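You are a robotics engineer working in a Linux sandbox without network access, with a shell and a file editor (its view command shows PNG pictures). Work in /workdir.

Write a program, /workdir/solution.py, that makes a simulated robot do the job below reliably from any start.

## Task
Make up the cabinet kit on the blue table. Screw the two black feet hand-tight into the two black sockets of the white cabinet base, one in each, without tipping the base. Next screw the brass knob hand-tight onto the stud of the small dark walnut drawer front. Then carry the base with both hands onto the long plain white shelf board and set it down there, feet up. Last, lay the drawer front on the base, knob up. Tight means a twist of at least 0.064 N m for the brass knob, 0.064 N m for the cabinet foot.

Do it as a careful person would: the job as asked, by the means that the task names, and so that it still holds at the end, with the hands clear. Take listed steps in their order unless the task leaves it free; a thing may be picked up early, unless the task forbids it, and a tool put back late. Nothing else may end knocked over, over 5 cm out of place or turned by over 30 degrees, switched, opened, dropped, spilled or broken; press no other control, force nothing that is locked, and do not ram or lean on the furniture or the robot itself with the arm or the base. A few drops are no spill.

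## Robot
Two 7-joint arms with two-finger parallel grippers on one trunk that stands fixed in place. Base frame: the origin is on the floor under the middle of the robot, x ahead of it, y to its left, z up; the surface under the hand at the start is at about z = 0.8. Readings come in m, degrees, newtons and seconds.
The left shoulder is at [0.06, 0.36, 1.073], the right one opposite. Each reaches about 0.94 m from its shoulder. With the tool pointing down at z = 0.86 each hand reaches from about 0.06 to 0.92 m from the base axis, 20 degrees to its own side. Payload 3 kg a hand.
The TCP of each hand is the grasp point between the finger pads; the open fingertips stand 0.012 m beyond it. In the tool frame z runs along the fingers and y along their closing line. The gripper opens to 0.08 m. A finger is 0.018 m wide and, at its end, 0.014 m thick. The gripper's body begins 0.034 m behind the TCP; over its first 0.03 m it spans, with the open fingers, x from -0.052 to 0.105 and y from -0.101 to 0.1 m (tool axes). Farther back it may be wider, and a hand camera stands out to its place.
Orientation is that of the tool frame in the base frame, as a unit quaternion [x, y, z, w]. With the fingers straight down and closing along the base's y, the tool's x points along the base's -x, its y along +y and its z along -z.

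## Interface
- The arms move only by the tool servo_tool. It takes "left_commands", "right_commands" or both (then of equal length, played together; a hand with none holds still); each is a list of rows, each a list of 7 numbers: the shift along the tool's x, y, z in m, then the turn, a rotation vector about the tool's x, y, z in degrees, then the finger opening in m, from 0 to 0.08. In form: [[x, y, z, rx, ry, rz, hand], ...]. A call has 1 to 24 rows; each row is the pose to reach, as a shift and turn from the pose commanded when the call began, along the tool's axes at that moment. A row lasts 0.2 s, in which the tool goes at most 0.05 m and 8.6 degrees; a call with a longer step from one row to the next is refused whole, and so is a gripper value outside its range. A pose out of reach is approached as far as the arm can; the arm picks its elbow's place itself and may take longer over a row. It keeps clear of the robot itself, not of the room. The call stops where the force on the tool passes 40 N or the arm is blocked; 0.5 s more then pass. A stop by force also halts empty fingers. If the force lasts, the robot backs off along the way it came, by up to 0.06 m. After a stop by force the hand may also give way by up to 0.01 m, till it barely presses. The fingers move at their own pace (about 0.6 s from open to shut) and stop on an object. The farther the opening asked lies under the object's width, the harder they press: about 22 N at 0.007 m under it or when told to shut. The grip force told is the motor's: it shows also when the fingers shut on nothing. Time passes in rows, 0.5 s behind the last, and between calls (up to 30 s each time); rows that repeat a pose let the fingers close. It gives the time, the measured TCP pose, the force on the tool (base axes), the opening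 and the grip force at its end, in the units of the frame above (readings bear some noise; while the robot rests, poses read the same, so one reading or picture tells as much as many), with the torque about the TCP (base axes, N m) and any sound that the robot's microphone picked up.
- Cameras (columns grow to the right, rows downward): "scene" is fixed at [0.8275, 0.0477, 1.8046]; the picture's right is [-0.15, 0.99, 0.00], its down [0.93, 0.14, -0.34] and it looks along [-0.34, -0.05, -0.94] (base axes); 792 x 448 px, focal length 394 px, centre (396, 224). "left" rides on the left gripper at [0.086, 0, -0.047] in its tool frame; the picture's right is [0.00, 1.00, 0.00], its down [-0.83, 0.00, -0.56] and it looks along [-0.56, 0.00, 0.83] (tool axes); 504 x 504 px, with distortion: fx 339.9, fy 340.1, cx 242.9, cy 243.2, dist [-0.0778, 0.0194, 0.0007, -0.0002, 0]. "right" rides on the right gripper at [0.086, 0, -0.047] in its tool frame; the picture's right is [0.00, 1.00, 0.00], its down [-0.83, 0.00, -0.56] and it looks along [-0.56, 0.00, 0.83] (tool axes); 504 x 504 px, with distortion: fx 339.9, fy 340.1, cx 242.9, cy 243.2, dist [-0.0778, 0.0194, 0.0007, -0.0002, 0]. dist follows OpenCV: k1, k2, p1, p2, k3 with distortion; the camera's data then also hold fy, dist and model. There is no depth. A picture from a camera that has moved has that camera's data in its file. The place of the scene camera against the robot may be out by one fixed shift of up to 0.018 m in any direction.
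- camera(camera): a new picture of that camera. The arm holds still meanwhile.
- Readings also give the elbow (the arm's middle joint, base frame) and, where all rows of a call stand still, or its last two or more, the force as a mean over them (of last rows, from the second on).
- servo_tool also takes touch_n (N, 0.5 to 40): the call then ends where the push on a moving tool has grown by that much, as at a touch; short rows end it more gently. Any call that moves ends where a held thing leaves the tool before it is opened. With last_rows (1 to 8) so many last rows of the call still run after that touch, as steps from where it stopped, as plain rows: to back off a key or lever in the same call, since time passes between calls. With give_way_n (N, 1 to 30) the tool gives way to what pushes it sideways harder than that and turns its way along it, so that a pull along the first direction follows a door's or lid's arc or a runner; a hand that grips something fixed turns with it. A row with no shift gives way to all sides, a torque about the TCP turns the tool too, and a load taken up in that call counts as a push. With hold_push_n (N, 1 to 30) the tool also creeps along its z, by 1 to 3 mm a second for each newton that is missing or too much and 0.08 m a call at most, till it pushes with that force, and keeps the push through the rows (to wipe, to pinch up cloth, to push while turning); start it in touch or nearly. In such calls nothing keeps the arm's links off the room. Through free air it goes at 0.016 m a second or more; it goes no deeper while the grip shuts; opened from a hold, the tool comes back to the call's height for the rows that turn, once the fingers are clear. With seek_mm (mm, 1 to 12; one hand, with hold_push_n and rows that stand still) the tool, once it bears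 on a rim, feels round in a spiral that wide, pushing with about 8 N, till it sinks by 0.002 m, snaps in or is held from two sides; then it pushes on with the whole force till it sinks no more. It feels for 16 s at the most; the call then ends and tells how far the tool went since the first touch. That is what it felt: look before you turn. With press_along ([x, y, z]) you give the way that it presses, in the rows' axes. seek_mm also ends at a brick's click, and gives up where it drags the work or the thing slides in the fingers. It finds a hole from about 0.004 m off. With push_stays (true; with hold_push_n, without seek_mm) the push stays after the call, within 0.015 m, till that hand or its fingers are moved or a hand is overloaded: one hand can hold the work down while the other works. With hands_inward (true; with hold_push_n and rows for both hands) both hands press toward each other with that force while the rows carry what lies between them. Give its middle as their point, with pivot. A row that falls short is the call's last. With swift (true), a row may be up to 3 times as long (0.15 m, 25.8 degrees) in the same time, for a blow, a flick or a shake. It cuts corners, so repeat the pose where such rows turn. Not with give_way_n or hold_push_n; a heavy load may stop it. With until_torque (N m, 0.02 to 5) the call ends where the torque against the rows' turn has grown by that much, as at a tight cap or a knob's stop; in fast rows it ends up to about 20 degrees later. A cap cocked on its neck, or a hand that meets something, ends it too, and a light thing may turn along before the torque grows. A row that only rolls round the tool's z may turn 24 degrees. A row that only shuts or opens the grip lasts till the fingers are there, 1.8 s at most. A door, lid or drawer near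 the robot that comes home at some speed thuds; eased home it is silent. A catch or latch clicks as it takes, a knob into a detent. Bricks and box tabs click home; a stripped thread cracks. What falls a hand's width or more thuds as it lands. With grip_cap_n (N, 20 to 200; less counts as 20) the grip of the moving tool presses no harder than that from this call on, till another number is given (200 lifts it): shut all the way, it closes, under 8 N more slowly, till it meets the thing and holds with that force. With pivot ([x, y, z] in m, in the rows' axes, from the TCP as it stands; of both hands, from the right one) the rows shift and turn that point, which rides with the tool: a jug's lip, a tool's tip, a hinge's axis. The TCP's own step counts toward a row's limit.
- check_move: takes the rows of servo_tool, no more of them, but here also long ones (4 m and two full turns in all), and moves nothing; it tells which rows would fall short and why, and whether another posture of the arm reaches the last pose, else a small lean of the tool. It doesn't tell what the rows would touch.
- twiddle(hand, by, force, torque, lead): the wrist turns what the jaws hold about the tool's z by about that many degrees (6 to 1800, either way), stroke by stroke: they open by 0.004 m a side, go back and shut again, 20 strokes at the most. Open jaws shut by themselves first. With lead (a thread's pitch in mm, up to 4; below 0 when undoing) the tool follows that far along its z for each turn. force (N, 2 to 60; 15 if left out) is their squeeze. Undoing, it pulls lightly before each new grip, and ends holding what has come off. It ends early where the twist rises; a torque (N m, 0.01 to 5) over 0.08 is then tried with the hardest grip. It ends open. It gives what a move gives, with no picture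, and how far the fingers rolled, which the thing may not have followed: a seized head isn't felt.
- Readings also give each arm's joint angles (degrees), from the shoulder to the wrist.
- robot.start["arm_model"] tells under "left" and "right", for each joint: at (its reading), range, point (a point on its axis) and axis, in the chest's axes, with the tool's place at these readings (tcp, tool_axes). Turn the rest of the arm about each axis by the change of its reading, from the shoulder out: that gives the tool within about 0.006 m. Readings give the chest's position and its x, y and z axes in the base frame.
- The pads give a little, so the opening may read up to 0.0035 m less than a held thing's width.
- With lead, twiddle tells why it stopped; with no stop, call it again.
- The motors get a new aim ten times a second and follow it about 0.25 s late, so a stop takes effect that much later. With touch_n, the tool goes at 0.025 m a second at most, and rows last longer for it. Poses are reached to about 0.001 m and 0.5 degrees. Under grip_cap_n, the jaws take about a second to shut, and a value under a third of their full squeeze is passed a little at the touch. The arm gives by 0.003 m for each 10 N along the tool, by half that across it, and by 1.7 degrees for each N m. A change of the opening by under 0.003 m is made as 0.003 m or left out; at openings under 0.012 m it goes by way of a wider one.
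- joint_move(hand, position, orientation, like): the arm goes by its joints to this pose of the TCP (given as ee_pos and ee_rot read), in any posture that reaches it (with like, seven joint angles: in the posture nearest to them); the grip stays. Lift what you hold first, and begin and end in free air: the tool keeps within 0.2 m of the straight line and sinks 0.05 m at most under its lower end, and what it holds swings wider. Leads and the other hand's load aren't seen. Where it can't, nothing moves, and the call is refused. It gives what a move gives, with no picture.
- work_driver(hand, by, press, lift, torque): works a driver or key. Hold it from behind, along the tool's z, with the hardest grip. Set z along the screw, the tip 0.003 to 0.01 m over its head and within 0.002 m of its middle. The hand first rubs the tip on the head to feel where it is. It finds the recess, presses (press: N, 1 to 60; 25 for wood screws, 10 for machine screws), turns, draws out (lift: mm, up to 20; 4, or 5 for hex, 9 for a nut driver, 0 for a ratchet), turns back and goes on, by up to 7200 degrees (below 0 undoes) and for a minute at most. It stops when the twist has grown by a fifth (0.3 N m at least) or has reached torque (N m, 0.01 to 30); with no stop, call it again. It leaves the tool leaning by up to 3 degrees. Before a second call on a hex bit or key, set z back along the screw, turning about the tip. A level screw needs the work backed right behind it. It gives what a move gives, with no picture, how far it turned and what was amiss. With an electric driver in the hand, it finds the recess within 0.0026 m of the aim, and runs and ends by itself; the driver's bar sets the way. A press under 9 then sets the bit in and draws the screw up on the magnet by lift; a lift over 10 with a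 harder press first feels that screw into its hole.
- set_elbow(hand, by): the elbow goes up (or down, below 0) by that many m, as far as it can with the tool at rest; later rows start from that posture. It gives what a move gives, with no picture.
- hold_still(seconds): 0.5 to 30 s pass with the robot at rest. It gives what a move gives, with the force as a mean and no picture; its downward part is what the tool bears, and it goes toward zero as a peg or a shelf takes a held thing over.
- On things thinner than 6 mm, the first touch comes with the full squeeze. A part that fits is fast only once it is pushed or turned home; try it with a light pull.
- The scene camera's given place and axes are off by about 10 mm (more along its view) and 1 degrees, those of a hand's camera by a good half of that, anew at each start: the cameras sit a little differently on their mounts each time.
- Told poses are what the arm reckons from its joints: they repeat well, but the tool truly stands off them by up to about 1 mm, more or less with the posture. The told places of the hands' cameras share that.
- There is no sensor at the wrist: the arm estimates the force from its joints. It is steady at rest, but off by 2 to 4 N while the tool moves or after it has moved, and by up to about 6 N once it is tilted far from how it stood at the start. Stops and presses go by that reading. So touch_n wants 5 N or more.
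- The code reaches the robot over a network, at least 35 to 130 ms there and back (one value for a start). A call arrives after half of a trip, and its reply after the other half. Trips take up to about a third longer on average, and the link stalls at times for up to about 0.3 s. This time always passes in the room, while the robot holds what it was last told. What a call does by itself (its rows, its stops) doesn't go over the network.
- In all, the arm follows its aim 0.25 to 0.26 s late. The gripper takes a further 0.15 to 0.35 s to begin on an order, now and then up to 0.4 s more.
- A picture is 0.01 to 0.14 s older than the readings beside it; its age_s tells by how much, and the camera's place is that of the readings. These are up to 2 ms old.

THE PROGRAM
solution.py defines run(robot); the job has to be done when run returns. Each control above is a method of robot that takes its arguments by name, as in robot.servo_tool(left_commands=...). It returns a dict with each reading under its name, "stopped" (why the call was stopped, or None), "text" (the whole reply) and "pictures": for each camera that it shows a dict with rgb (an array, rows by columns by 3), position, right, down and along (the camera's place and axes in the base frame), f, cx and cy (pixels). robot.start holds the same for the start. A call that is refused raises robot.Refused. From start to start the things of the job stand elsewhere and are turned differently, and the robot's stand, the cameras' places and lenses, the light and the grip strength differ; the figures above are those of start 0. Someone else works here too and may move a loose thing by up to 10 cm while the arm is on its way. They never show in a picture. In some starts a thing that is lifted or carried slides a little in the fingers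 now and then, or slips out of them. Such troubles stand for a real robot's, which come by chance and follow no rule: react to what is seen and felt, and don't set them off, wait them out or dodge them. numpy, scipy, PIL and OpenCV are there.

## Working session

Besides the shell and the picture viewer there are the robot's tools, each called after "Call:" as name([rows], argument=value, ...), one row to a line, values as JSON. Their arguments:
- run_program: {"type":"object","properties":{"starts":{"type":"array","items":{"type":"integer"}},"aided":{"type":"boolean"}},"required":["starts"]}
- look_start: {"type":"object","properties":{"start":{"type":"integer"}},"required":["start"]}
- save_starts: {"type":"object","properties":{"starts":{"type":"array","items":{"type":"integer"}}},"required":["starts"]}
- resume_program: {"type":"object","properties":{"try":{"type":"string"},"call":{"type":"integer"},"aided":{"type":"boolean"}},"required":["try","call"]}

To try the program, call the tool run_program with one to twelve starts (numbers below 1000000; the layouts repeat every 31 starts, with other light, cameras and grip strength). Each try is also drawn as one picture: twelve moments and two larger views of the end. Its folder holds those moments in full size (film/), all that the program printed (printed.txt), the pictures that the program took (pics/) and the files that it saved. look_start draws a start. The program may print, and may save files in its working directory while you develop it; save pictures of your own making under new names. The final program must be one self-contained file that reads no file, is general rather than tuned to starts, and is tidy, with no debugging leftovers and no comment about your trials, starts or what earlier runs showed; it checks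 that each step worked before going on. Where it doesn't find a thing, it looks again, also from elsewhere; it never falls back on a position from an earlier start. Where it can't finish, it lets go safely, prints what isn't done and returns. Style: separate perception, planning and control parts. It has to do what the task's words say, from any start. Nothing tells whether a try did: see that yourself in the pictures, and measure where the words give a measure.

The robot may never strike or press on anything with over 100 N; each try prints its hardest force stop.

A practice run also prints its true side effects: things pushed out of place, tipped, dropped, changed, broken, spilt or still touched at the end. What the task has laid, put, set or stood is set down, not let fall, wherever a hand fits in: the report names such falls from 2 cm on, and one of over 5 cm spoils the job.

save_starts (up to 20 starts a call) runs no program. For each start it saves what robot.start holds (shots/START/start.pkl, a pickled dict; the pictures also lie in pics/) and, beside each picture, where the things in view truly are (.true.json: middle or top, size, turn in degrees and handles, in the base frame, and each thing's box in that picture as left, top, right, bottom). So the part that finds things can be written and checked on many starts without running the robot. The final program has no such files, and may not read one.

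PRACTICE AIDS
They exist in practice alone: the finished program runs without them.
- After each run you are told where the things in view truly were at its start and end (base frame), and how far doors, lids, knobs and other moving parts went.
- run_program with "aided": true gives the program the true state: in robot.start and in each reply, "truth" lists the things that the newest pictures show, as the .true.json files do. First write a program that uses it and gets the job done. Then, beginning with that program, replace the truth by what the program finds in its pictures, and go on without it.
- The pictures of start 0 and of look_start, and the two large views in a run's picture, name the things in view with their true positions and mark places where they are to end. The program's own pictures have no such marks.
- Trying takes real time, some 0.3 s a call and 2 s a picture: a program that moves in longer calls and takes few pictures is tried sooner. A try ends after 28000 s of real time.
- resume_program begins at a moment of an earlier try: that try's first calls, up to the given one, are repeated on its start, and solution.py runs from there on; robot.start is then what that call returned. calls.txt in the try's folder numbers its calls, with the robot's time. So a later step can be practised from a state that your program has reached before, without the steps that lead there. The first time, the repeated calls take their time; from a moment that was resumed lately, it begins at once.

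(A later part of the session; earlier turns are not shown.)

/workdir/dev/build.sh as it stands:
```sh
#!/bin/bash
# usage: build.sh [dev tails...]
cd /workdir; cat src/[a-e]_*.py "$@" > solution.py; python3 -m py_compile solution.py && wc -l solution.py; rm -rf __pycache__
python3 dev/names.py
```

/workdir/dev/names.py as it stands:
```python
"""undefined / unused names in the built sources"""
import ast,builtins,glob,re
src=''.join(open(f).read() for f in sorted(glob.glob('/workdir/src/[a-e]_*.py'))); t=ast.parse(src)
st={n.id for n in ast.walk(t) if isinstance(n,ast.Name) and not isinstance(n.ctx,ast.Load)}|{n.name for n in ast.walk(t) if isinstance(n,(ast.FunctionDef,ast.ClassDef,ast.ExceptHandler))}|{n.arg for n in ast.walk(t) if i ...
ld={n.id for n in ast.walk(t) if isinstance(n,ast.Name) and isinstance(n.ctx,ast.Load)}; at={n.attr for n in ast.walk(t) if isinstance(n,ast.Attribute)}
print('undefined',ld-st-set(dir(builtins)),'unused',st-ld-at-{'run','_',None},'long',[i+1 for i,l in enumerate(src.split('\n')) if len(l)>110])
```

Call:
run_program(starts=[8,19,30,11,25,3,17], aided=true)

```text
start 8: the program ran to its end; ended at 974 s after 437 calls; force stops 0; side effects: none; picture: runs/056_start8/film.png
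truly, at the start (base frame, m): upturned cabinet base middle [0.7, -0.1, 0.815], turned -180.0 degrees; walnut drawer front middle [0.772, 0.14, 0.809], turned -173.0 degrees; white cabinet shelf middle [0.35, -0.1, 0.808], turned 90.0 degrees; cabinet foot middle [0.63, -0.3, 0.839], turned 90.0 degrees; brass knob middle [0.65, 0.1, 0.814], turned 90.0 degrees; cabinet foot middle [0.78, -0.3, 0.839], turned 90.0 degrees; meter power button middle [0.62, 0.315, 0.836], slid to -0.0 (shut 0.0, open 0.003); moisture meter middle [0.591, 0.315, 0.814], turned 90.0 degrees; nail batten middle [0.34, 0.32, 0.819], turned 92.0 degrees; driver direction slider middle [0.511, 0.466, 0.853], slid to 0.01 (shut 0.0, open 0.02)
truly, at the end (base frame, m): upturned cabinet base middle [0.692, -0.108, 0.815], turned 80.0 degrees; walnut drawer front middle [0.772, 0.14, 0.809], turned -173.0 degrees; white cabinet shelf middle [0.35, -0.1, 0.808], turned 90.0 degrees; driver direction slider middle [0.511, 0.466, 0.853], slid to 0.01 (shut 0.0, open 0.02); cordless driver middle [0.53, 0.487, 0.83], turned 90.0 degrees; driver trigger middle [0.52, 0.505, 0.83], slid to -0.0 (shut 0.0, open 0.008); meter power button middle [0.62, 0.315, 0.836], slid to -0.0 (shut 0.0, open 0.003); cordless driver battery middle [0.638, 0.47, 0.83], turned 90.0 degrees; moisture meter middle [0.591, 0.315, 0.814], turned 90.0 degrees; driver chuck middle [0.475, 0.578, 0.83], turned to -0.0 degrees (shut 0.0, open 360.0); nail batten middle [0.34, 0.32, 0.819], turned 92.0 degrees; rubber mallet middle [0.255, 0.51, 0.829], turned -90.0 degrees; cabinet foot middle [0.676, -0.196, 0.869], turned 50.0 degrees; tape cover middle [0.545, 0.74, 0.857], turned to -0.0 degrees (shut 0.0, open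 100.0); brass knob middle [0.65, 0.1, 0.814], turned 90.0 degrees; hammer middle [0.38, 0.62, 0.816], turned 90.0 degrees
truly, parts that move: meter power button slides from 0 (shut) to 3 (open) mm: -0 at the start, -0 to -0 on the way, -0 at the end; driver direction slider slides from 0 (shut) to 20 (open) mm: 10 at the start, 10 to 10 on the way, 10 at the end; first nail slides from 0 (shut) to 20 (open) mm: 0 at the start, 0 to 0 on the way, 0 at the end; second nail slides from 0 (shut) to 20 (open) mm: 0 at the start, 0 to 0 on the way, 0 at the end; driver trigger slides from 0 (shut) to 8 (open) mm: -0 at the start, -0 to -0 on the way, -0 at the end; driver chuck turns from 0 (shut) to 360 (open) degrees: -0 at the start, -0 to -0 on the way, -0 at the end; tape cover turns from 0 (shut) to 100 (open) degrees: -0 at the start, -0 to -0 on the way, -0 at the end; third castor fork turns from 0 (shut) to 360 (open) degrees: 0 at the start, 0 to 0 on the way, 0 at the end
Setback: a hand fell short of its goal
Setback: a move was refused: row 1 steps farther than a row can; nothing moved
Setback: a hand fell short of its goal
The job is done.

start 19: the program ran to its end; ended at 866 s after 425 calls; force stops 0; side effects: none; picture: runs/056_start19/film.png
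truly, at the start (base frame, m): upturned cabinet base middle [0.7, 0.0, 0.815], turned 180.0 degrees; walnut drawer front middle [0.789, 0.306, 0.809], turned -101.0 degrees; white cabinet shelf middle [0.35, 0.0, 0.808], turned 90.0 degrees; meter power button middle [0.62, 0.415, 0.836], slid to -0.0 (shut 0.0, open 0.003); brass knob middle [0.65, 0.2, 0.814], turned 90.0 degrees; moisture meter middle [0.591, 0.415, 0.814], turned 90.0 degrees; cabinet foot middle [0.63, -0.2, 0.839], turned 90.0 degrees; driver direction slider middle [0.511, 0.566, 0.853], slid to 0.01 (shut 0.0, open 0.02); cordless driver battery middle [0.638, 0.57, 0.83], turned 90.0 degrees; cabinet foot middle [0.78, -0.2, 0.839], turned 90.0 degrees; cordless driver middle [0.53, 0.587, 0.83], turned 90.0 degrees; nail batten middle [0.34, 0.42, 0.819], turned 92.0 degrees; driver trigger middle [0.52, 0.605, 0.83], slid to -0.0 (shut 0.0, open 0.008)
truly, at the end (base frame, m): upturned cabinet base middle [0.703, 0.002, 0.815], turned 86.0 degrees; walnut drawer front middle [0.789, 0.306, 0.809], turned -101.0 degrees; white cabinet shelf middle [0.35, 0.0, 0.808], turned 90.0 degrees; meter power button middle [0.62, 0.415, 0.836], slid to -0.0 (shut 0.0, open 0.003); driver direction slider middle [0.511, 0.566, 0.853], slid to 0.01 (shut 0.0, open 0.02); moisture meter middle [0.591, 0.415, 0.814], turned 90.0 degrees; nail batten middle [0.34, 0.42, 0.819], turned 92.0 degrees; cordless driver middle [0.53, 0.587, 0.83], turned 90.0 degrees; driver trigger middle [0.52, 0.605, 0.83], slid to -0.0 (shut 0.0, open 0.008); cordless driver battery middle [0.638, 0.57, 0.83], turned 90.0 degrees; fence lock lever middle [0.512, -0.715, 0.852], turned to -0.0 degrees (shut 0.0,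 open 70.0); brass knob middle [0.65, 0.2, 0.814], turned 90.0 degrees; rubber mallet middle [0.255, 0.61, 0.829], turned -90.0 degrees; driver chuck middle [0.475, 0.678, 0.83], turned to -0.0 degrees (shut 0.0, open 360.0); table fence middle [0.535, -0.711, 0.82], slid to 0.0 (shut 0.0, open 0.42); cabinet foot middle [0.708, 0.092, 0.869], turned -148.0 degrees
truly, parts that move: meter power button slides from 0 (shut) to 3 (open) mm: -0 at the start, -0 to -0 on the way, -0 at the end; driver direction slider slides from 0 (shut) to 20 (open) mm: 10 at the start, 10 to 10 on the way, 10 at the end; driver trigger slides from 0 (shut) to 8 (open) mm: -0 at the start, -0 to -0 on the way, -0 at the end; first nail slides from 0 (shut) to 20 (open) mm: 0 at the start, 0 to 0 on the way, 0 at the end; driver chuck turns from 0 (shut) to 360 (open) degrees: -0 at the start, -0 to -0 on the way, -0 at the end; third castor fork turns from 0 (shut) to 360 (open) degrees: 0 at the start, 0 to 0 on the way, 0 at the end; third castor wheel turns from 0 (shut) to 360 (open) degrees: -0 at the start, -0 to -0 on the way, -0 at the end; fence lock lever turns from 0 (shut) to 70 (open) degrees: -0 at the start, -0 to -0 on the way, -0 at the end
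Setback: stopped in row 10 (right hand): the held thing left the tool; the commanded pose is now the measured one
Setback: stopped in row 4 (right hand): the held thing left the tool; the commanded pose is now the measured one
Setback: the foot is askew in the fingers
The job is done.

start 30: the program ran to its end; ended at 765 s after 351 calls; force stops 0; side effects: none; picture: runs/056_start30/film.png
truly, at the start (base frame, m): upturned cabinet base middle [0.75, 0.0, 0.815], turned -180.0 degrees; walnut drawer front middle [0.802, 0.317, 0.809], turned 111.0 degrees; white cabinet shelf middle [0.372, -0.127, 0.808], turned -83.0 degrees; meter power button middle [0.67, 0.415, 0.836], slid to -0.0 (shut 0.0, open 0.003); cabinet foot middle [0.68, -0.2, 0.839], turned 90.0 degrees; moisture meter middle [0.641, 0.415, 0.814], turned 90.0 degrees; brass knob middle [0.7, 0.2, 0.814], turned 90.0 degrees; driver direction slider middle [0.561, 0.566, 0.853], slid to 0.01 (shut 0.0, open 0.02); nail batten middle [0.39, 0.42, 0.819], turned 92.0 degrees; cordless driver battery middle [0.688, 0.57, 0.83], turned 90.0 degrees; cordless driver middle [0.58, 0.587, 0.83], turned 90.0 degrees; cabinet foot middle [0.83, -0.2, 0.839], turned 90.0 degrees; driver trigger middle [0.57, 0.605, 0.83], slid to -0.0 (shut 0.0, open 0.008); driver chuck middle [0.525, 0.678, 0.83], turned to -0.0 degrees (shut 0.0, open 360.0); rubber mallet middle [0.305, 0.61, 0.829], turned -90.0 degrees
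truly, at the end (base frame, m): upturned cabinet base middle [0.688, -0.031, 0.815], turned 91.0 degrees; walnut drawer front middle [0.802, 0.317, 0.809], turned 111.0 degrees; white cabinet shelf middle [0.372, -0.127, 0.808], turned -83.0 degrees; first nail middle [0.392, 0.36, 0.854], slid to 0.0 (shut 0.0, open 0.02); nail batten middle [0.39, 0.42, 0.819], turned 92.0 degrees; driver direction slider middle [0.561, 0.566, 0.853], slid to 0.01 (shut 0.0, open 0.02); meter power button middle [0.67, 0.415, 0.836], slid to -0.0 (shut 0.0, open 0.003); moisture meter middle [0.641, 0.415, 0.814], turned 90.0 degrees; cordless driver middle [0.58, 0.587, 0.83], turned 90.0 degrees; driver trigger middle [0.57, 0.605, 0.83], slid to -0.0 (shut 0.0, open 0.008); rubber mallet middle [0.305, 0.61, 0.829], turned -90.0 degrees; cordless driver battery middle [0.688, 0.57, 0.83], turned 90.0 degrees; fence lock lever middle [0.563, -0.715, 0.852], turned to -0.0 degrees (shut 0.0, open 70.0); driver chuck middle [0.525, 0.678, 0.83], turned to -0.0 degrees (shut 0.0, open 360.0); brass knob middle [0.7, 0.2, 0.814], turned 90.0 degrees; table fence middle [0.585, -0.711, 0.82], slid to 0.0 (shut 0.0, open 0.42)
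truly, parts that move: meter power button slides from 0 (shut) to 3 (open) mm: -0 at the start, -0 to -0 on the way, -0 at the end; driver direction slider slides from 0 (shut) to 20 (open) mm: 10 at the start, 10 to 10 on the way, 10 at the end; driver trigger slides from 0 (shut) to 8 (open) mm: -0 at the start, -0 to -0 on the way, -0 at the end; driver chuck turns from 0 (shut) to 360 (open) degrees: -0 at the start, -0 to -0 on the way, -0 at the end; first nail slides from 0 (shut) to 20 (open) mm: 0 at the start, 0 to 0 on the way, 0 at the end; third castor fork turns from 0 (shut) to 360 (open) degrees: 0 at the start, 0 to 0 on the way, 0 at the end; third castor wheel turns from 0 (shut) to 360 (open) degrees: -0 at the start, -0 to -0 on the way, -0 at the end; fence lock lever turns from 0 (shut) to 70 (open) degrees: -0 at the start, -0 to -0 on the way, -0 at the end
The job is done.

start 11: the program ran to its end; ended at 784 s after 379 calls; force stops 0; side effects: none; picture: runs/056_start11/film.png
truly, at the start (base frame, m): upturned cabinet base middle [0.75, -0.05, 0.815], turned -180.0 degrees; walnut drawer front middle [0.836, 0.238, 0.809], turned -136.0 degrees; white cabinet shelf middle [0.384, -0.156, 0.808], turned 87.0 degrees; cabinet foot middle [0.68, -0.25, 0.839], turned 90.0 degrees; brass knob middle [0.7, 0.15, 0.814], turned 90.0 degrees; nail batten middle [0.39, 0.37, 0.819], turned 92.0 degrees; meter power button middle [0.67, 0.365, 0.836], slid to -0.0 (shut 0.0, open 0.003); moisture meter middle [0.641, 0.365, 0.814], turned 90.0 degrees; cabinet foot middle [0.83, -0.25, 0.839], turned 90.0 degrees; cordless driver middle [0.58, 0.537, 0.83], turned 90.0 degrees; rubber mallet middle [0.305,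 0.56, 0.829], turned -90.0 degrees
truly, at the end (base frame, m): upturned cabinet base middle [0.724, -0.068, 0.815], turned 78.0 degrees; walnut drawer front middle [0.836, 0.238, 0.809], turned -136.0 degrees; white cabinet shelf middle [0.384, -0.156, 0.808], turned 87.0 degrees; first nail middle [0.392, 0.31, 0.854], slid to 0.0 (shut 0.0, open 0.02); nail batten middle [0.39, 0.37, 0.819], turned 92.0 degrees; cordless driver middle [0.58, 0.537, 0.83], turned 90.0 degrees; meter power button middle [0.67, 0.365, 0.836], slid to -0.0 (shut 0.0, open 0.003); moisture meter middle [0.641, 0.365, 0.814], turned 90.0 degrees; rubber mallet middle [0.305, 0.56, 0.829], turned -90.0 degrees; cordless driver battery middle [0.688, 0.52, 0.83], turned 90.0 degrees; cabinet foot middle [0.705, -0.156, 0.869], turned 65.0 degrees; brass knob middle [0.7, 0.15, 0.814], turned 90.0 degrees; table fence middle [0.585, -0.761, 0.82], slid to 0.0 (shut 0.0, open 0.42)
truly, parts that move: meter power button slides from 0 (shut) to 3 (open) mm: -0 at the start, -0 to -0 on the way, -0 at the end; first nail slides from 0 (shut) to 20 (open) mm: 0 at the start, 0 to 0 on the way, 0 at the end; second nail slides from 0 (shut) to 20 (open) mm: 0 at the start, 0 to 0 on the way, 0 at the end; third castor fork turns from 0 (shut) to 360 (open) degrees: 0 at the start, 0 to 0 on the way, 0 at the end; third castor wheel turns from 0 (shut) to 360 (open) degrees: -0 at the start, -0 to -0 on the way, -0 at the end; second castor fork turns from 0 (shut) to 360 (open) degrees: 0 at the start, 0 to 0 on the way, 0 at the end; second castor wheel turns from 0 (shut) to 360 (open) degrees: -0 at the start, -0 to -0 on the way, -0 at the end; table fence slides from 0 (shut) to 420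 (open) mm: 0 at the start, 0 to 0 on the way, 0 at the end
Setback: stopped in row 4 (right hand): the held thing left the tool; the commanded pose is now the measured one
The job is done.

start 25: the program ran to its end; ended at 495 s after 201 calls; force stops 0; side effects: cabinet foot tipped; picture: runs/056_start25/film.png
truly, at the start (base frame, m): upturned cabinet base middle [0.75, -0.05, 0.815], turned -180.0 degrees; walnut drawer front middle [0.789, 0.259, 0.809], turned 101.0 degrees; white cabinet shelf middle [0.387, -0.068, 0.808], turned 99.0 degrees; brass knob middle [0.7, 0.15, 0.814], turned 90.0 degrees; meter power button middle [0.67, 0.365, 0.836], slid to -0.0 (shut 0.0, open 0.003); cabinet foot middle [0.68, -0.25, 0.839], turned 90.0 degrees; moisture meter middle [0.641, 0.365, 0.814], turned 90.0 degrees; nail batten middle [0.39, 0.37, 0.819], turned 92.0 degrees; driver direction slider middle [0.561, 0.516, 0.853], slid to 0.01 (shut 0.0, open 0.02); cabinet foot middle [0.83, -0.25, 0.839], turned 90.0 degrees; cordless driver battery middle [0.688, 0.52, 0.83], turned 90.0 degrees; cordless driver middle [0.58, 0.537, 0.83], turned 90.0 degrees; driver trigger middle [0.57, 0.555, 0.83], slid to -0.0 (shut 0.0, open 0.008)
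truly, at the end (base frame, m): upturned cabinet base middle [0.75, -0.05, 0.815], turned -180.0 degrees; walnut drawer front middle [0.789, 0.259, 0.809], turned 101.0 degrees; white cabinet shelf middle [0.387, -0.068, 0.808], turned 99.0 degrees; driver direction slider middle [0.561, 0.516, 0.853], slid to 0.01 (shut 0.0, open 0.02); first nail middle [0.392, 0.31, 0.854], slid to 0.0 (shut 0.0, open 0.02); nail batten middle [0.39, 0.37, 0.819], turned 92.0 degrees; cordless driver middle [0.58, 0.537, 0.83], turned 90.0 degrees; meter power button middle [0.67, 0.365, 0.836], slid to -0.0 (shut 0.0, open 0.003); driver trigger middle [0.57, 0.555, 0.83], slid to -0.0 (shut 0.0, open 0.008); moisture meter middle [0.641, 0.365, 0.814], turned 90.0 degrees; rubber mallet middle [0.305, 0.56, 0.829], turned -90.0 degrees; cordless driver battery middle [0.688, 0.52, 0.83], turned 90.0 degrees; driver chuck middle [0.525, 0.628, 0.83], turned to -0.0 degrees (shut 0.0, open 360.0); fence lock lever middle [0.563, -0.765, 0.852], turned to -0.0 degrees (shut 0.0, open 70.0); brass knob middle [0.7, 0.15, 0.814], turned 90.0 degrees; table fence middle [0.585, -0.761, 0.82], slid to 0.0 (shut 0.0, open 0.42)
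truly, parts that move: meter power button slides from 0 (shut) to 3 (open) mm: -0 at the start, -0 to -0 on the way, -0 at the end; driver direction slider slides from 0 (shut) to 20 (open) mm: 10 at the start, 10 to 10 on the way, 10 at the end; driver trigger slides from 0 (shut) to 8 (open) mm: -0 at the start, -0 to -0 on the way, -0 at the end; first nail slides from 0 (shut) to 20 (open) mm: 0 at the start, 0 to 0 on the way, 0 at the end; second nail slides from 0 (shut) to 20 (open) mm: 0 at the start, 0 to 0 on the way, 0 at the end; driver chuck turns from 0 (shut) to 360 (open) degrees: -0 at the start, -0 to -0 on the way, -0 at the end; third castor fork turns from 0 (shut) to 360 (open) degrees: 0 at the start, 0 to 0 on the way, 0 at the end; fence lock lever turns from 0 (shut) to 70 (open) degrees: -0 at the start, -0 to -0 on the way, -0 at the end
Setback: a hand fell short of its goal
Setback: a hand fell short of its goal
Setback: a hand fell short of its goal
Setback: a hand fell short of its goal
Not done: screw in a foot of the base; screw in a foot of the base.

start 3: the program ran to its end; ended at 179 s after 83 calls; force stops 0; side effects: cabinet foot tipped; picture: runs/056_start3/film.png
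truly, at the start (base frame, m): upturned cabinet base middle [0.687, -0.13, 0.815], turned -177.0 degrees; walnut drawer front middle [0.791, 0.175, 0.809], turned 32.0 degrees; white cabinet shelf middle [0.35, -0.1, 0.808], turned 90.0 degrees; cabinet foot middle [0.63, -0.3, 0.839], turned 90.0 degrees; brass knob middle [0.65, 0.1, 0.814], turned 90.0 degrees; cabinet foot middle [0.78, -0.3, 0.839], turned 90.0 degrees; meter power button middle [0.62, 0.315, 0.836], slid to -0.0 (shut 0.0, open 0.003); moisture meter middle [0.591, 0.315, 0.814], turned 90.0 degrees; nail batten middle [0.34, 0.32, 0.819], turned 92.0 degrees; driver direction slider middle [0.511, 0.466, 0.853], slid to 0.01 (shut 0.0, open 0.02); cordless driver middle [0.53, 0.487, 0.83], turned 90.0 degrees; rubber mallet middle [0.255, 0.51, 0.829], turned -90.0 degrees
truly, at the end (base frame, m): upturned cabinet base middle [0.687, -0.13, 0.815], turned -177.0 degrees; walnut drawer front middle [0.791, 0.175, 0.809], turned 32.0 degrees; white cabinet shelf middle [0.35, -0.1, 0.808], turned 90.0 degrees; cabinet foot middle [0.557, -0.258, 0.822], turned 83.0 degrees; cabinet foot middle [0.78, -0.3, 0.839], turned 90.0 degrees; meter power button middle [0.62, 0.315, 0.836], slid to -0.0 (shut 0.0, open 0.003); moisture meter middle [0.591, 0.315, 0.814], turned 90.0 degrees; driver direction slider middle [0.511, 0.466, 0.853], slid to 0.01 (shut 0.0, open 0.02); nail batten middle [0.34, 0.32, 0.819], turned 92.0 degrees; cordless driver middle [0.53, 0.487, 0.83], turned 90.0 degrees; driver trigger middle [0.52, 0.505, 0.83], slid to -0.0 (shut 0.0, open 0.008); brass knob middle [0.65, 0.1, 0.814], turned 90.0 degrees; cordless driver battery middle [0.638, 0.47, 0.83],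 turned 90.0 degrees
truly, parts that move: meter power button slides from 0 (shut) to 3 (open) mm: -0 at the start, -0 to -0 on the way, -0 at the end; driver direction slider slides from 0 (shut) to 20 (open) mm: 10 at the start, 10 to 10 on the way, 10 at the end; first nail slides from 0 (shut) to 20 (open) mm: 0 at the start, 0 to 0 on the way, 0 at the end; second nail slides from 0 (shut) to 20 (open) mm: 0 at the start, 0 to 0 on the way, 0 at the end; driver trigger slides from 0 (shut) to 8 (open) mm: -0 at the start, -0 to -0 on the way, -0 at the end; driver chuck turns from 0 (shut) to 360 (open) degrees: -0 at the start, -0 to -0 on the way, -0 at the end; printer power button slides from 0 (shut) to 3 (open) mm: -0 at the start, -0 to -0 on the way, -0 at the end; tape cover turns from 0 (shut) to 100 (open) degrees: -0 at the start, -0 to -0 on the way, -0 at the end
Setback: a hand fell short of its goal
Setback: a move was refused: row 1 steps farther than a row can; nothing moved
Setback: a move was refused: row 1 steps farther than a row can; nothing moved
Setback: a move was refused: row 1 steps farther than a row can; nothing moved
Not done: screw in a foot of the base; screw in a foot of the base.

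start 17: the program ran to its end; ended at 1052 s after 480 calls; force stops 1, the hardest at 46 N; side effects: none; picture: runs/056_start17/film.png
truly, at the start (base frame, m): upturned cabinet base middle [0.7, -0.1, 0.815], turned 180.0 degrees; walnut drawer front middle [0.731, 0.182, 0.809], turned 87.0 degrees; white cabinet shelf middle [0.35, -0.1, 0.808], turned 90.0 degrees; cabinet foot middle [0.63, -0.3, 0.839], turned 90.0 degrees; brass knob middle [0.65, 0.1, 0.814], turned 90.0 degrees; meter power button middle [0.62, 0.315, 0.836], slid to -0.0 (shut 0.0, open 0.003); moisture meter middle [0.591, 0.315, 0.814], turned 90.0 degrees; cabinet foot middle [0.78, -0.3, 0.839], turned 90.0 degrees; cordless driver battery middle [0.638, 0.47, 0.83], turned 90.0 degrees; cordless driver middle [0.53, 0.487, 0.83], turned 90.0 degrees; driver trigger middle [0.52, 0.505, 0.83], slid to -0.0 (shut 0.0, open 0.008)
truly, at the end (base frame, m): upturned cabinet base middle [0.704, -0.102, 0.815], turned 84.0 degrees; walnut drawer front middle [0.731, 0.182, 0.809], turned 87.0 degrees; white cabinet shelf middle [0.35, -0.1, 0.808], turned 90.0 degrees; driver direction slider middle [0.511, 0.466, 0.853], slid to 0.01 (shut 0.0, open 0.02); cordless driver middle [0.53, 0.487, 0.83], turned 90.0 degrees; driver trigger middle [0.52, 0.505, 0.83], slid to -0.0 (shut 0.0, open 0.008); meter power button middle [0.62, 0.315, 0.836], slid to -0.0 (shut 0.0, open 0.003); cordless driver battery middle [0.638, 0.47, 0.83], turned 90.0 degrees; moisture meter middle [0.591, 0.315, 0.814], turned 90.0 degrees; nail batten middle [0.34, 0.32, 0.819], turned 92.0 degrees; rubber mallet middle [0.255, 0.51, 0.829], turned -90.0 degrees; cabinet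 foot middle [0.694, -0.192, 0.869], turned -151.0 degrees; printer power button middle [0.62, 0.712, 0.848], slid to -0.0 (shut 0.0, open 0.003); tape cover middle [0.545, 0.74, 0.857], turned to -0.0 degrees (shut 0.0, open 100.0); brass knob middle [0.65, 0.1, 0.814], turned 90.0 degrees; hammer middle [0.38, 0.62, 0.816], turned 90.0 degrees
truly, parts that move: meter power button slides from 0 (shut) to 3 (open) mm: -0 at the start, -0 to -0 on the way, -0 at the end; driver trigger slides from 0 (shut) to 8 (open) mm: -0 at the start, -0 to -0 on the way, -0 at the end; first nail slides from 0 (shut) to 20 (open) mm: 0 at the start, 0 to 0 on the way, 0 at the end; second nail slides from 0 (shut) to 20 (open) mm: 0 at the start, 0 to 0 on the way, 0 at the end; driver direction slider slides from 0 (shut) to 20 (open) mm: 10 at the start, 10 to 10 on the way, 10 at the end; driver chuck turns from 0 (shut) to 360 (open) degrees: -0 at the start, -0 to -0 on the way, -0 at the end; printer power button slides from 0 (shut) to 3 (open) mm: -0 at the start, -0 to -0 on the way, -0 at the end; tape cover turns from 0 (shut) to 100 (open) degrees: -0 at the start, -0 to -0 on the way, -0 at the end
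Setback: a hand fell short of its goal
Setback: a hand fell short of its goal
Setback: a hand fell short of its goal
Setback: the right hand met nothing under it
The job is done.
```

```bash
cd /workdir && dev/build.sh; wc -l src/*.py; ls runs | tail -20
```

```text
1962 solution.py
undefined set() unused {'__post_init__', '__matmul__', '__init__'} long []
  256 src/a_head.py
  619 src/b_perception.py
  535 src/c_planning.py
  169 src/d_control.py
  383 src/e_job.py
 1962 total
054_start31236
054_start31270
054_start31304
054_start31337
054_start31371
055_start11
055_start14
055_start19
055_start2
055_start25
055_start30
055_start5
055_start8
056_start11
056_start17
056_start19
056_start25
056_start3
056_start30
056_start8
```

```bash
cd /workdir && cat src/d_control.py
```

```text
# =============================================================================
# Control
# =============================================================================

class Arms:
    """The robot's controls, spoken to in poses of the base frame."""

    ROWS, ROW_SHIFT, ROW_TURN = 24, 0.042, 7.4
    SAFE_Z = 0.97       # a tool at this height passes over everything on the table
    HANDS_APART = 0.33  # hands that keep so far apart sideways may move at once
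    TOUCH, GUARD, DRAG_PUSH = 6, 10, 10

    def __init__(self, robot):
        self.robot = robot
        self.readings = dict(robot.start)
        self.opening = {hand: OPEN for hand in HANDS}
        self.cameras = {hand: Camera() for hand in HANDS}

    # --- Readings ------------------------------------------------------------

    def tool(self, hand):
        rotation = Rotation.from_quat(self.readings[f"{hand}_ee_rot"]).as_matrix()
        return Pose(np.array(self.readings[f"{hand}_ee_pos"]), rotation)

    def width(self, hand):
        return self.readings[f"{hand}_gripper_width"]

    def twist(self, hand):
        return self.readings[f"{hand}_wrist_torque"][2]

    def roll(self, hand):
        """How far the last joint stands anticlockwise from the middle of its range."""
        middle = np.mean(self.robot.start["arm_model"][hand]["range"][6])
        return SIDE[hand] * (self.readings[f"{hand}_joint angles"][6] - middle)

    def span(self):
        return np.linalg.norm(self.tool("left").p - self.tool("right").p)

    def is_shut(self, hand):
        return self.width(hand) < 0.01

    def holds(self, hand, part):
        return self.opening[hand] == 0 and abs(self.width(hand) - part.width + 0.002) < 0.005

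    def look(self, hand):
        picture = self.robot.camera(camera=hand)["pictures"][hand]
        return View(picture, self.cameras[hand], self.tool(hand), self.width(hand))

    # --- Moves through free air ----------------------------------------------

    def servo(self, rows, **options):
        """Play rows of (shift, turn) in each hand's axes; returns whether a touch ended them."""
        commands = {f"{hand}_commands": [[*map(float, row), self.opening[hand]] for row in own]
                    for hand, own in rows.items()}
        try:
            self.readings.update(self.robot.servo_tool(**commands, **options))
        except self.robot.Refused as refusal:
            raise Setback(f"a move was refused: {refusal}") from refusal
        stopped = self.readings["stopped"]
        if stopped and ("touch_n" not in options or "left the tool" in stopped):
            raise Setback(stopped)
        return bool(stopped)

    def grip(self, hand, opening):
        self.opening[hand] = float(opening)
        self.servo({hand: np.zeros((1, 6))})

    def path(self, hand, goals, step):
        """Poses a row apart, in straight lines through the goals and within the wrist's range."""
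        roll = self.roll(hand)
        states = [state_of(hand, self.tool(hand), roll)]
        for goal in goals:
            roll = states[-1][3] - middle_yaw(hand, states[-1][:3])
            states += [*states_between(states[-1], state_of(hand, goal, np.clip(roll, -25, 25)),
                                       step, self.ROW_TURN)]
        return [pose_of(state) for state in states[1:]]

    def follow(self, goals, step, **options):
        """Take each hand through its goals; returns whether a touch ended that."""
        paths = {hand: self.path(hand, own, step) for hand, own in goals.items()}
        length = max(map(len, paths.values()))
        paths = {hand: path + path[-1:] * (length - len(path)) for hand, path in paths.items()}
        for first in range(0, length, self.ROWS):
            rows = {hand: [difference(self.tool(hand).inverse() @ pose, ORIGIN)
                           for pose in path[first:first + self.ROWS]] for hand, path in paths.items()}
            if self.servo(rows, **options):
                return True
        return False

    def is_at(self, hand, goal):
        miss = difference(self.tool(hand), goal)
        return np.linalg.norm(miss[:3]) < 0.004 and np.linalg.norm(miss[3:]) < 2.5

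    def move_all(self, goals, step=ROW_SHIFT, **options):
        """Like follow, but the hands have to arrive; a near miss is made up for once."""
        for _ in range(2):
            if self.follow(goals, step, **options):
                raise Setback("a hand met something on its way")
            if all(self.is_at(hand, own[-1]) for hand, own in goals.items()):
                return
            if any(apart(self.tool(hand).p, own[-1].p) > 0.03 for hand, own in goals.items()):
                break
            goals = {hand: own[-1:] for hand, own in goals.items()}
        raise Setback("a hand fell short of its goal")

    def move(self, hand, *goals, step=ROW_SHIFT):
        self.move_all({hand: goals}, step)

    def travel(self, goals):
        """Take both empty hands to their goals by way of the free air above the table.

        Where their ways come close, the hand that makes room goes first. The other one goes even
        if the first is held up, since it may be what is in the way.
        """
        routes, offsets = {}, {}
        for hand, goal in goals.items():
            ends = [pose.at(max(pose.p[2], self.SAFE_Z)) for pose in (self.tool(hand), goal)]
            routes[hand] = [*ends, goal]
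            offsets[hand] = [SIDE[hand] * pose.p[1] for pose in ends]
        if sum(map(min, offsets.values())) > self.HANDS_APART:
            self.move_all(routes)
        else:
            first, second = sorted(routes, key=lambda hand: offsets[hand][0] - offsets[hand][1])
            try:
                self.move(first, *routes[first])
            finally:
                self.move(second, *routes[second])

    # --- Moves in touch ------------------------------------------------------

    def approach(self, goals):
        """Go slowly to goals that lie close to things, and stop at any touch."""
        self.move_all({hand: [goal] for hand, goal in goals.items()}, 0.005, touch_n=self.GUARD)

    def touch_down(self, hand, z):
        """Sink till something is met, which should be at tool height z; returns how much higher."""
        if not self.follow({hand: [self.tool(hand).at(z - 0.008)]}, 0.002, touch_n=self.TOUCH):
            raise Setback(f"the {hand} hand met nothing under it")
        return self.tool(hand).p[2] - z

    def screw(self, hand, held, angle, push):
        """Turn a held part clockwise about its own axis, pressing along it."""
        calls = int(angle / (self.ROWS * self.ROW_TURN)) + 1
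        count = max(int(angle / calls / self.ROW_TURN) + 1, 3)
        rows = [difference(ORIGIN.turned(-held.axis * step, held.p), ORIGIN)
                for step in np.linspace(0, angle / calls, count + 1)[1:]]
        for _ in range(calls):
            self.servo({hand: rows}, hold_push_n=push, press_along=(-held.axis).tolist())

    def drag(self, hand, shift):
        """Press down on what the fingertips touch and slide it over the table."""
        press = dict(hold_push_n=self.DRAG_PUSH, press_along=(-UP @ self.tool(hand).R).tolist())
        self.servo({hand: np.zeros((3, 6))}, **press)
        self.follow({hand: [self.tool(hand).shifted(shift)]}, 0.008, **press)

    def bear(self, before, after, count, squeeze):
        """Press the hands toward each other while they go as one from some poses to others."""
        places = {hand: self.tool(hand).p for hand in HANDS}
        middle = np.mean(list(places.values()), axis=0)
        shift = np.mean([tool.p for tool in after.values()], axis=0) - middle
        shares, rows = np.linspace(0, 1, count + 1)[1:, None], {}
        for hand, tool in before.items():
            spin = difference(after[hand], tool)[3:]
            shift[2] = after[hand].p[2] - Pose(places[hand]).turned(spin, middle).p[2]
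            rows[hand] = shares * np.hstack([shift @ tool.R, spin @ tool.R])
        pivot = (middle - places["right"]) @ before["right"].R
        self.servo(rows, hold_push_n=squeeze, hands_inward=True, pivot=pivot.tolist())
```

```bash
cd /workdir && cat src/a_head.py
```

```text
"""Make up the cabinet kit: feet into the base, knob onto the drawer front,
base onto the shelf with both hands, drawer front onto the base.

The file has five parts: geometry and the kit's shapes, perception, planning,
control, and the job. Lengths are in m, angles in degrees, forces in N.
"""
from contextlib import suppress
from copy import copy
from dataclasses import dataclass, field, replace
from functools import cache, partial
from itertools import product

import cv2
import numpy as np
from scipy import ndimage
from scipy.spatial import ConvexHull
from scipy.spatial.transform import Rotation


class Setback(Exception):
    """A step went wrong, or a thing is not where it was: let go, look again and go on."""


# =============================================================================
# Geometry and the kit's shapes
# =============================================================================

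UP = np.array([0.0, 0.0, 1.0])
HANDS = ("left", "right")


def turn(vector):
    """Rotation matrix of a rotation vector in degrees."""
    return Rotation.from_rotvec(np.array(vector, float), degrees=True).as_matrix()


def turn_vector(matrix):
    return Rotation.from_matrix(matrix).as_rotvec(degrees=True)


def wrap(angle, period=360.0):
    return (angle + period / 2) % period - period / 2


def heading(vector):
    return float(np.degrees(np.arctan2(vector[1], vector[0])))


def direction(angle):
    return turn(UP * angle)[:, 0]


def at_height(point, z):
    return np.array([point[0], point[1], z])


def apart(a, b):
    """Distance of points as seen from above."""
    return np.linalg.norm(np.asarray(a)[..., :2] - np.asarray(b)[..., :2], axis=-1)


def lean_of(axis):
    """The level rotation vector that takes the vertical to this axis."""
    hinge = np.cross(UP, axis)
    size = np.linalg.norm(hinge)
    angle = np.degrees(np.arctan2(size, axis[2]))
    return hinge / size * angle if size > 1e-9 else np.array([angle, 0.0, 0.0])


@dataclass(eq=False)
class Pose:
    p: np.ndarray
    R: np.ndarray = field(default_factory=lambda: np.eye(3))

    def apply(self, points):
        return np.asarray(points) @ self.R.T + self.p

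    def __matmul__(self, other):
        return Pose(self.apply(other.p), self.R @ other.R)

    def inverse(self):
        return Pose(-self.R.T @ self.p, self.R.T)

    def shifted(self, by):
        return Pose(self.p + by, self.R)

    def at(self, z):
        return Pose(at_height(self.p, z), self.R)

    def turned(self, vector, about):
        """This pose, turned about a point."""
        rotation = turn(vector)
        return Pose(about + rotation @ (self.p - about), rotation @ self.R)

    @property
    def axis(self):
        return self.R[:, 2]

    @property
    def yaw(self):
        return heading(self.R[:, 0])

    @property
    def tilt(self):
        return float(np.linalg.norm(lean_of(self.axis)))

    @property
    def on_end(self):
        """Upright or upside down."""
        return abs(self.axis[2]) > 0.9998


ORIGIN = Pose(np.zeros(3))


def level_pose(point, z, yaw=0.0):
    return Pose(at_height(point, z), turn(UP * yaw))


class Piece:
    """A convex solid of one colour, with sample points along its edges in a range of heights."""

    def __init__(self, vertices, colour, spacing, lowest=-1.0, highest=1.0):
        self.vertices, self.colour = np.array(vertices, float), colour
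        hull = ConvexHull(self.vertices)
        self.planes = np.unique(hull.equations.round(7), axis=0)
        samples = []
        for face, neighbours in enumerate(hull.neighbors):
            for other in neighbours[neighbours > face]:
                first, second = hull.equations[[face, other], :3]
                a, b = self.vertices[np.intersect1d(hull.simplices[face], hull.simplices[other])]
                if first @ second > 0.9999 or not lowest < min(a[2], b[2]) < highest:
                    continue
                length = np.linalg.norm(b - a)
                count = max(1, round(length / spacing))
                samples += [(a + (b - a) * (k + 0.5) / count, (b - a) / length, first, second)
                            for k in range(count)]
        self.points, self.tangents, self.face_a, self.face_b = np.reshape(samples, (-1, 4, 3)).swapaxes(0, 1)

    def crossed_by(self, eye, rays, until):
        """Which of the lines eye + t * ray, with 0 < t < until, pass through the solid."""
        slope = rays @ self.planes[:, :3].T
        slope[slope == 0] = 1e-12
        t = -(self.planes[:, :3] @ eye + self.planes[:, 3] + 1e-4) / slope
        enters = np.where(slope < 0, t, 0).max(axis=1)
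        leaves = np.where(slope > 0, t, until).min(axis=1)
        return enters < np.minimum(leaves, until)


def slab(size, colour, spacing):
    """A board. Only its top edges are used: the lower ones lie in its own shadow."""
    rounded = size - [0.0008, 0.0008, 0.0004]
    corners = np.array(list(product((-0.5, 0.5), (-0.5, 0.5), (0, 1)))) * rounded
    return [Piece(corners, colour, spacing, lowest=size[2] / 2)]


def lathe(profile, colour, spacing, origin, highest=1.0):
    """A round part, from (radius, height) pairs, bottom first."""
    circle = np.array([direction(angle) for angle in range(0, 360, 10)])
    rings = [circle * radius + UP * z + origin for radius, z in profile]
    return [Piece(np.vstack([low, high]), colour, spacing, highest=highest)
            for low, high in zip(rings, rings[1:]) if high[0, 2] > low[0, 2]]


def vertices_of(shape):
    return np.vstack([piece.vertices for piece in shape])


def pad_shape(opening):
    """The black finger pads, in the tool frame."""
    boxes = [((-0.0086, 0.0079), (-0.0003, 0.0079)), ((0.0077, 0.008), (0.0005, 0.0095))]
    return [Piece(list(product(x, side * (opening / 2 + np.array(y)), (-0.0054, 0.0106))),
                  "black", 0.001) for side in (-1, 1) for x, y in boxes]


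TABLE_Z = 0.8
SHELF_SIZE = np.array([0.55, 0.30, 0.016])
BASE_SIZE = np.array([0.30, 0.20, 0.018])
FRONT_SIZE = np.array([0.16, 0.09, 0.018])
SOCKETS = np.array([[0.09, 0, 0.03], [-0.09, 0, 0.03]])   # their tops, on the base
STUD = UP * FRONT_SIZE[2]                                 # its root, on the drawer front
STUD_LENGTH = 0.007
THREAD_TURN = 540.0                                       # from where a thread takes to its seat

SOCKET_PROFILE = [(0.0246, -0.012), (0.0246, 0)]
FOOT_PROFILE = [(0.0145, 0), (0.0145, 0.0652), (0.0273, 0.0652), (0.0273, 0.0785)]
KNOB_PROFILE = [(0.0108, 0), (0.0078, 0.003), (0.0078, 0.011), (0.0156, 0.0178), (0.0157, 0.0248),
                (0.0089, 0.0297)]

SOCKET_SHAPES = [lathe(SOCKET_PROFILE, "black", 0.003, socket) for socket in SOCKETS]


@dataclass(eq=False)
class Part:
    """A kind of screw-on part. Its frame has the origin under it and z along its axis."""
    name: str
    hand: str
    colour: str
    profile: list
    glare: float        # in the hand, its outline above this height mirrors the room
    width: float        # of the head, by which it is held
    head: float         # height of the head's middle
    opening: float      # of the fingers round the head
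    pitch: float        # of the thread
    seat_push: float    # keeps the board from turning until the twist is well over hand-tight
    stand_off: float    # held this far beyond its seat, it leaves the seat in the camera's view
    lying_tilt: float   # of its axis when it lies on its side
    vagueness: float    # of that tilt, as pictures show it
    righting: float     # it rights itself when let go with this tilt

    def __post_init__(self):
        self.shape = self.shape_at(np.zeros(3))
        self.shape_in_hand = self.shape_at(np.zeros(3), self.glare)

    def shape_at(self, origin, highest=1.0):
        return lathe(self.profile, self.colour, self.width / 15, origin, highest)

    def head_of(self, pose):
        return pose.apply(UP * self.head)

    @property
    def travel(self):
        return self.pitch * THREAD_TURN / 360


FOOT = Part("foot", "right", "black", FOOT_PROFILE, glare=np.inf, width=0.056, head=0.072, opening=0.08,
            pitch=0.003, seat_push=5, stand_off=0.038, lying_tilt=79, vagueness=5, righting=0)
KNOB = Part("knob", "left", "brass", KNOB_PROFILE, glare=0.028, width=0.032, head=0.021, opening=0.055,
            pitch=0.002, seat_push=12, stand_off=0.01, lying_tilt=75, vagueness=53, righting=15)


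@dataclass(eq=False)
class Board:
    """A kind of board. Its frame has the origin under its middle and x along its length."""
    name: str
    size: np.ndarray
    bare: list
    part: Part = None
    seats: tuple = ()   # where its parts sit when they are screwed home

    def __post_init__(self):
        self.fittings = [self.part.shape_at(seat) for seat in self.seats]

    def rim(self, pose):
        return pose.apply(self.bare[0].points)

    def inset(self, pose, points):
        """How far points lie inside the board's outline, as seen from above."""
        local = (np.asarray(points) - pose.p) @ turn(UP * pose.yaw)
        return np.min(self.size[:2] / 2 - np.abs(local[..., :2]), axis=-1)


SHELF = Board("shelf", SHELF_SIZE, slab(SHELF_SIZE, "white", 0.012))
BASE = Board("base", BASE_SIZE, sum(SOCKET_SHAPES, slab(BASE_SIZE, "white", 0.008)), FOOT, SOCKETS)
FRONT = Board("drawer front", FRONT_SIZE, slab(FRONT_SIZE, "walnut", 0.004), KNOB, [STUD])
BOARDS = (SHELF, BASE, FRONT)
```

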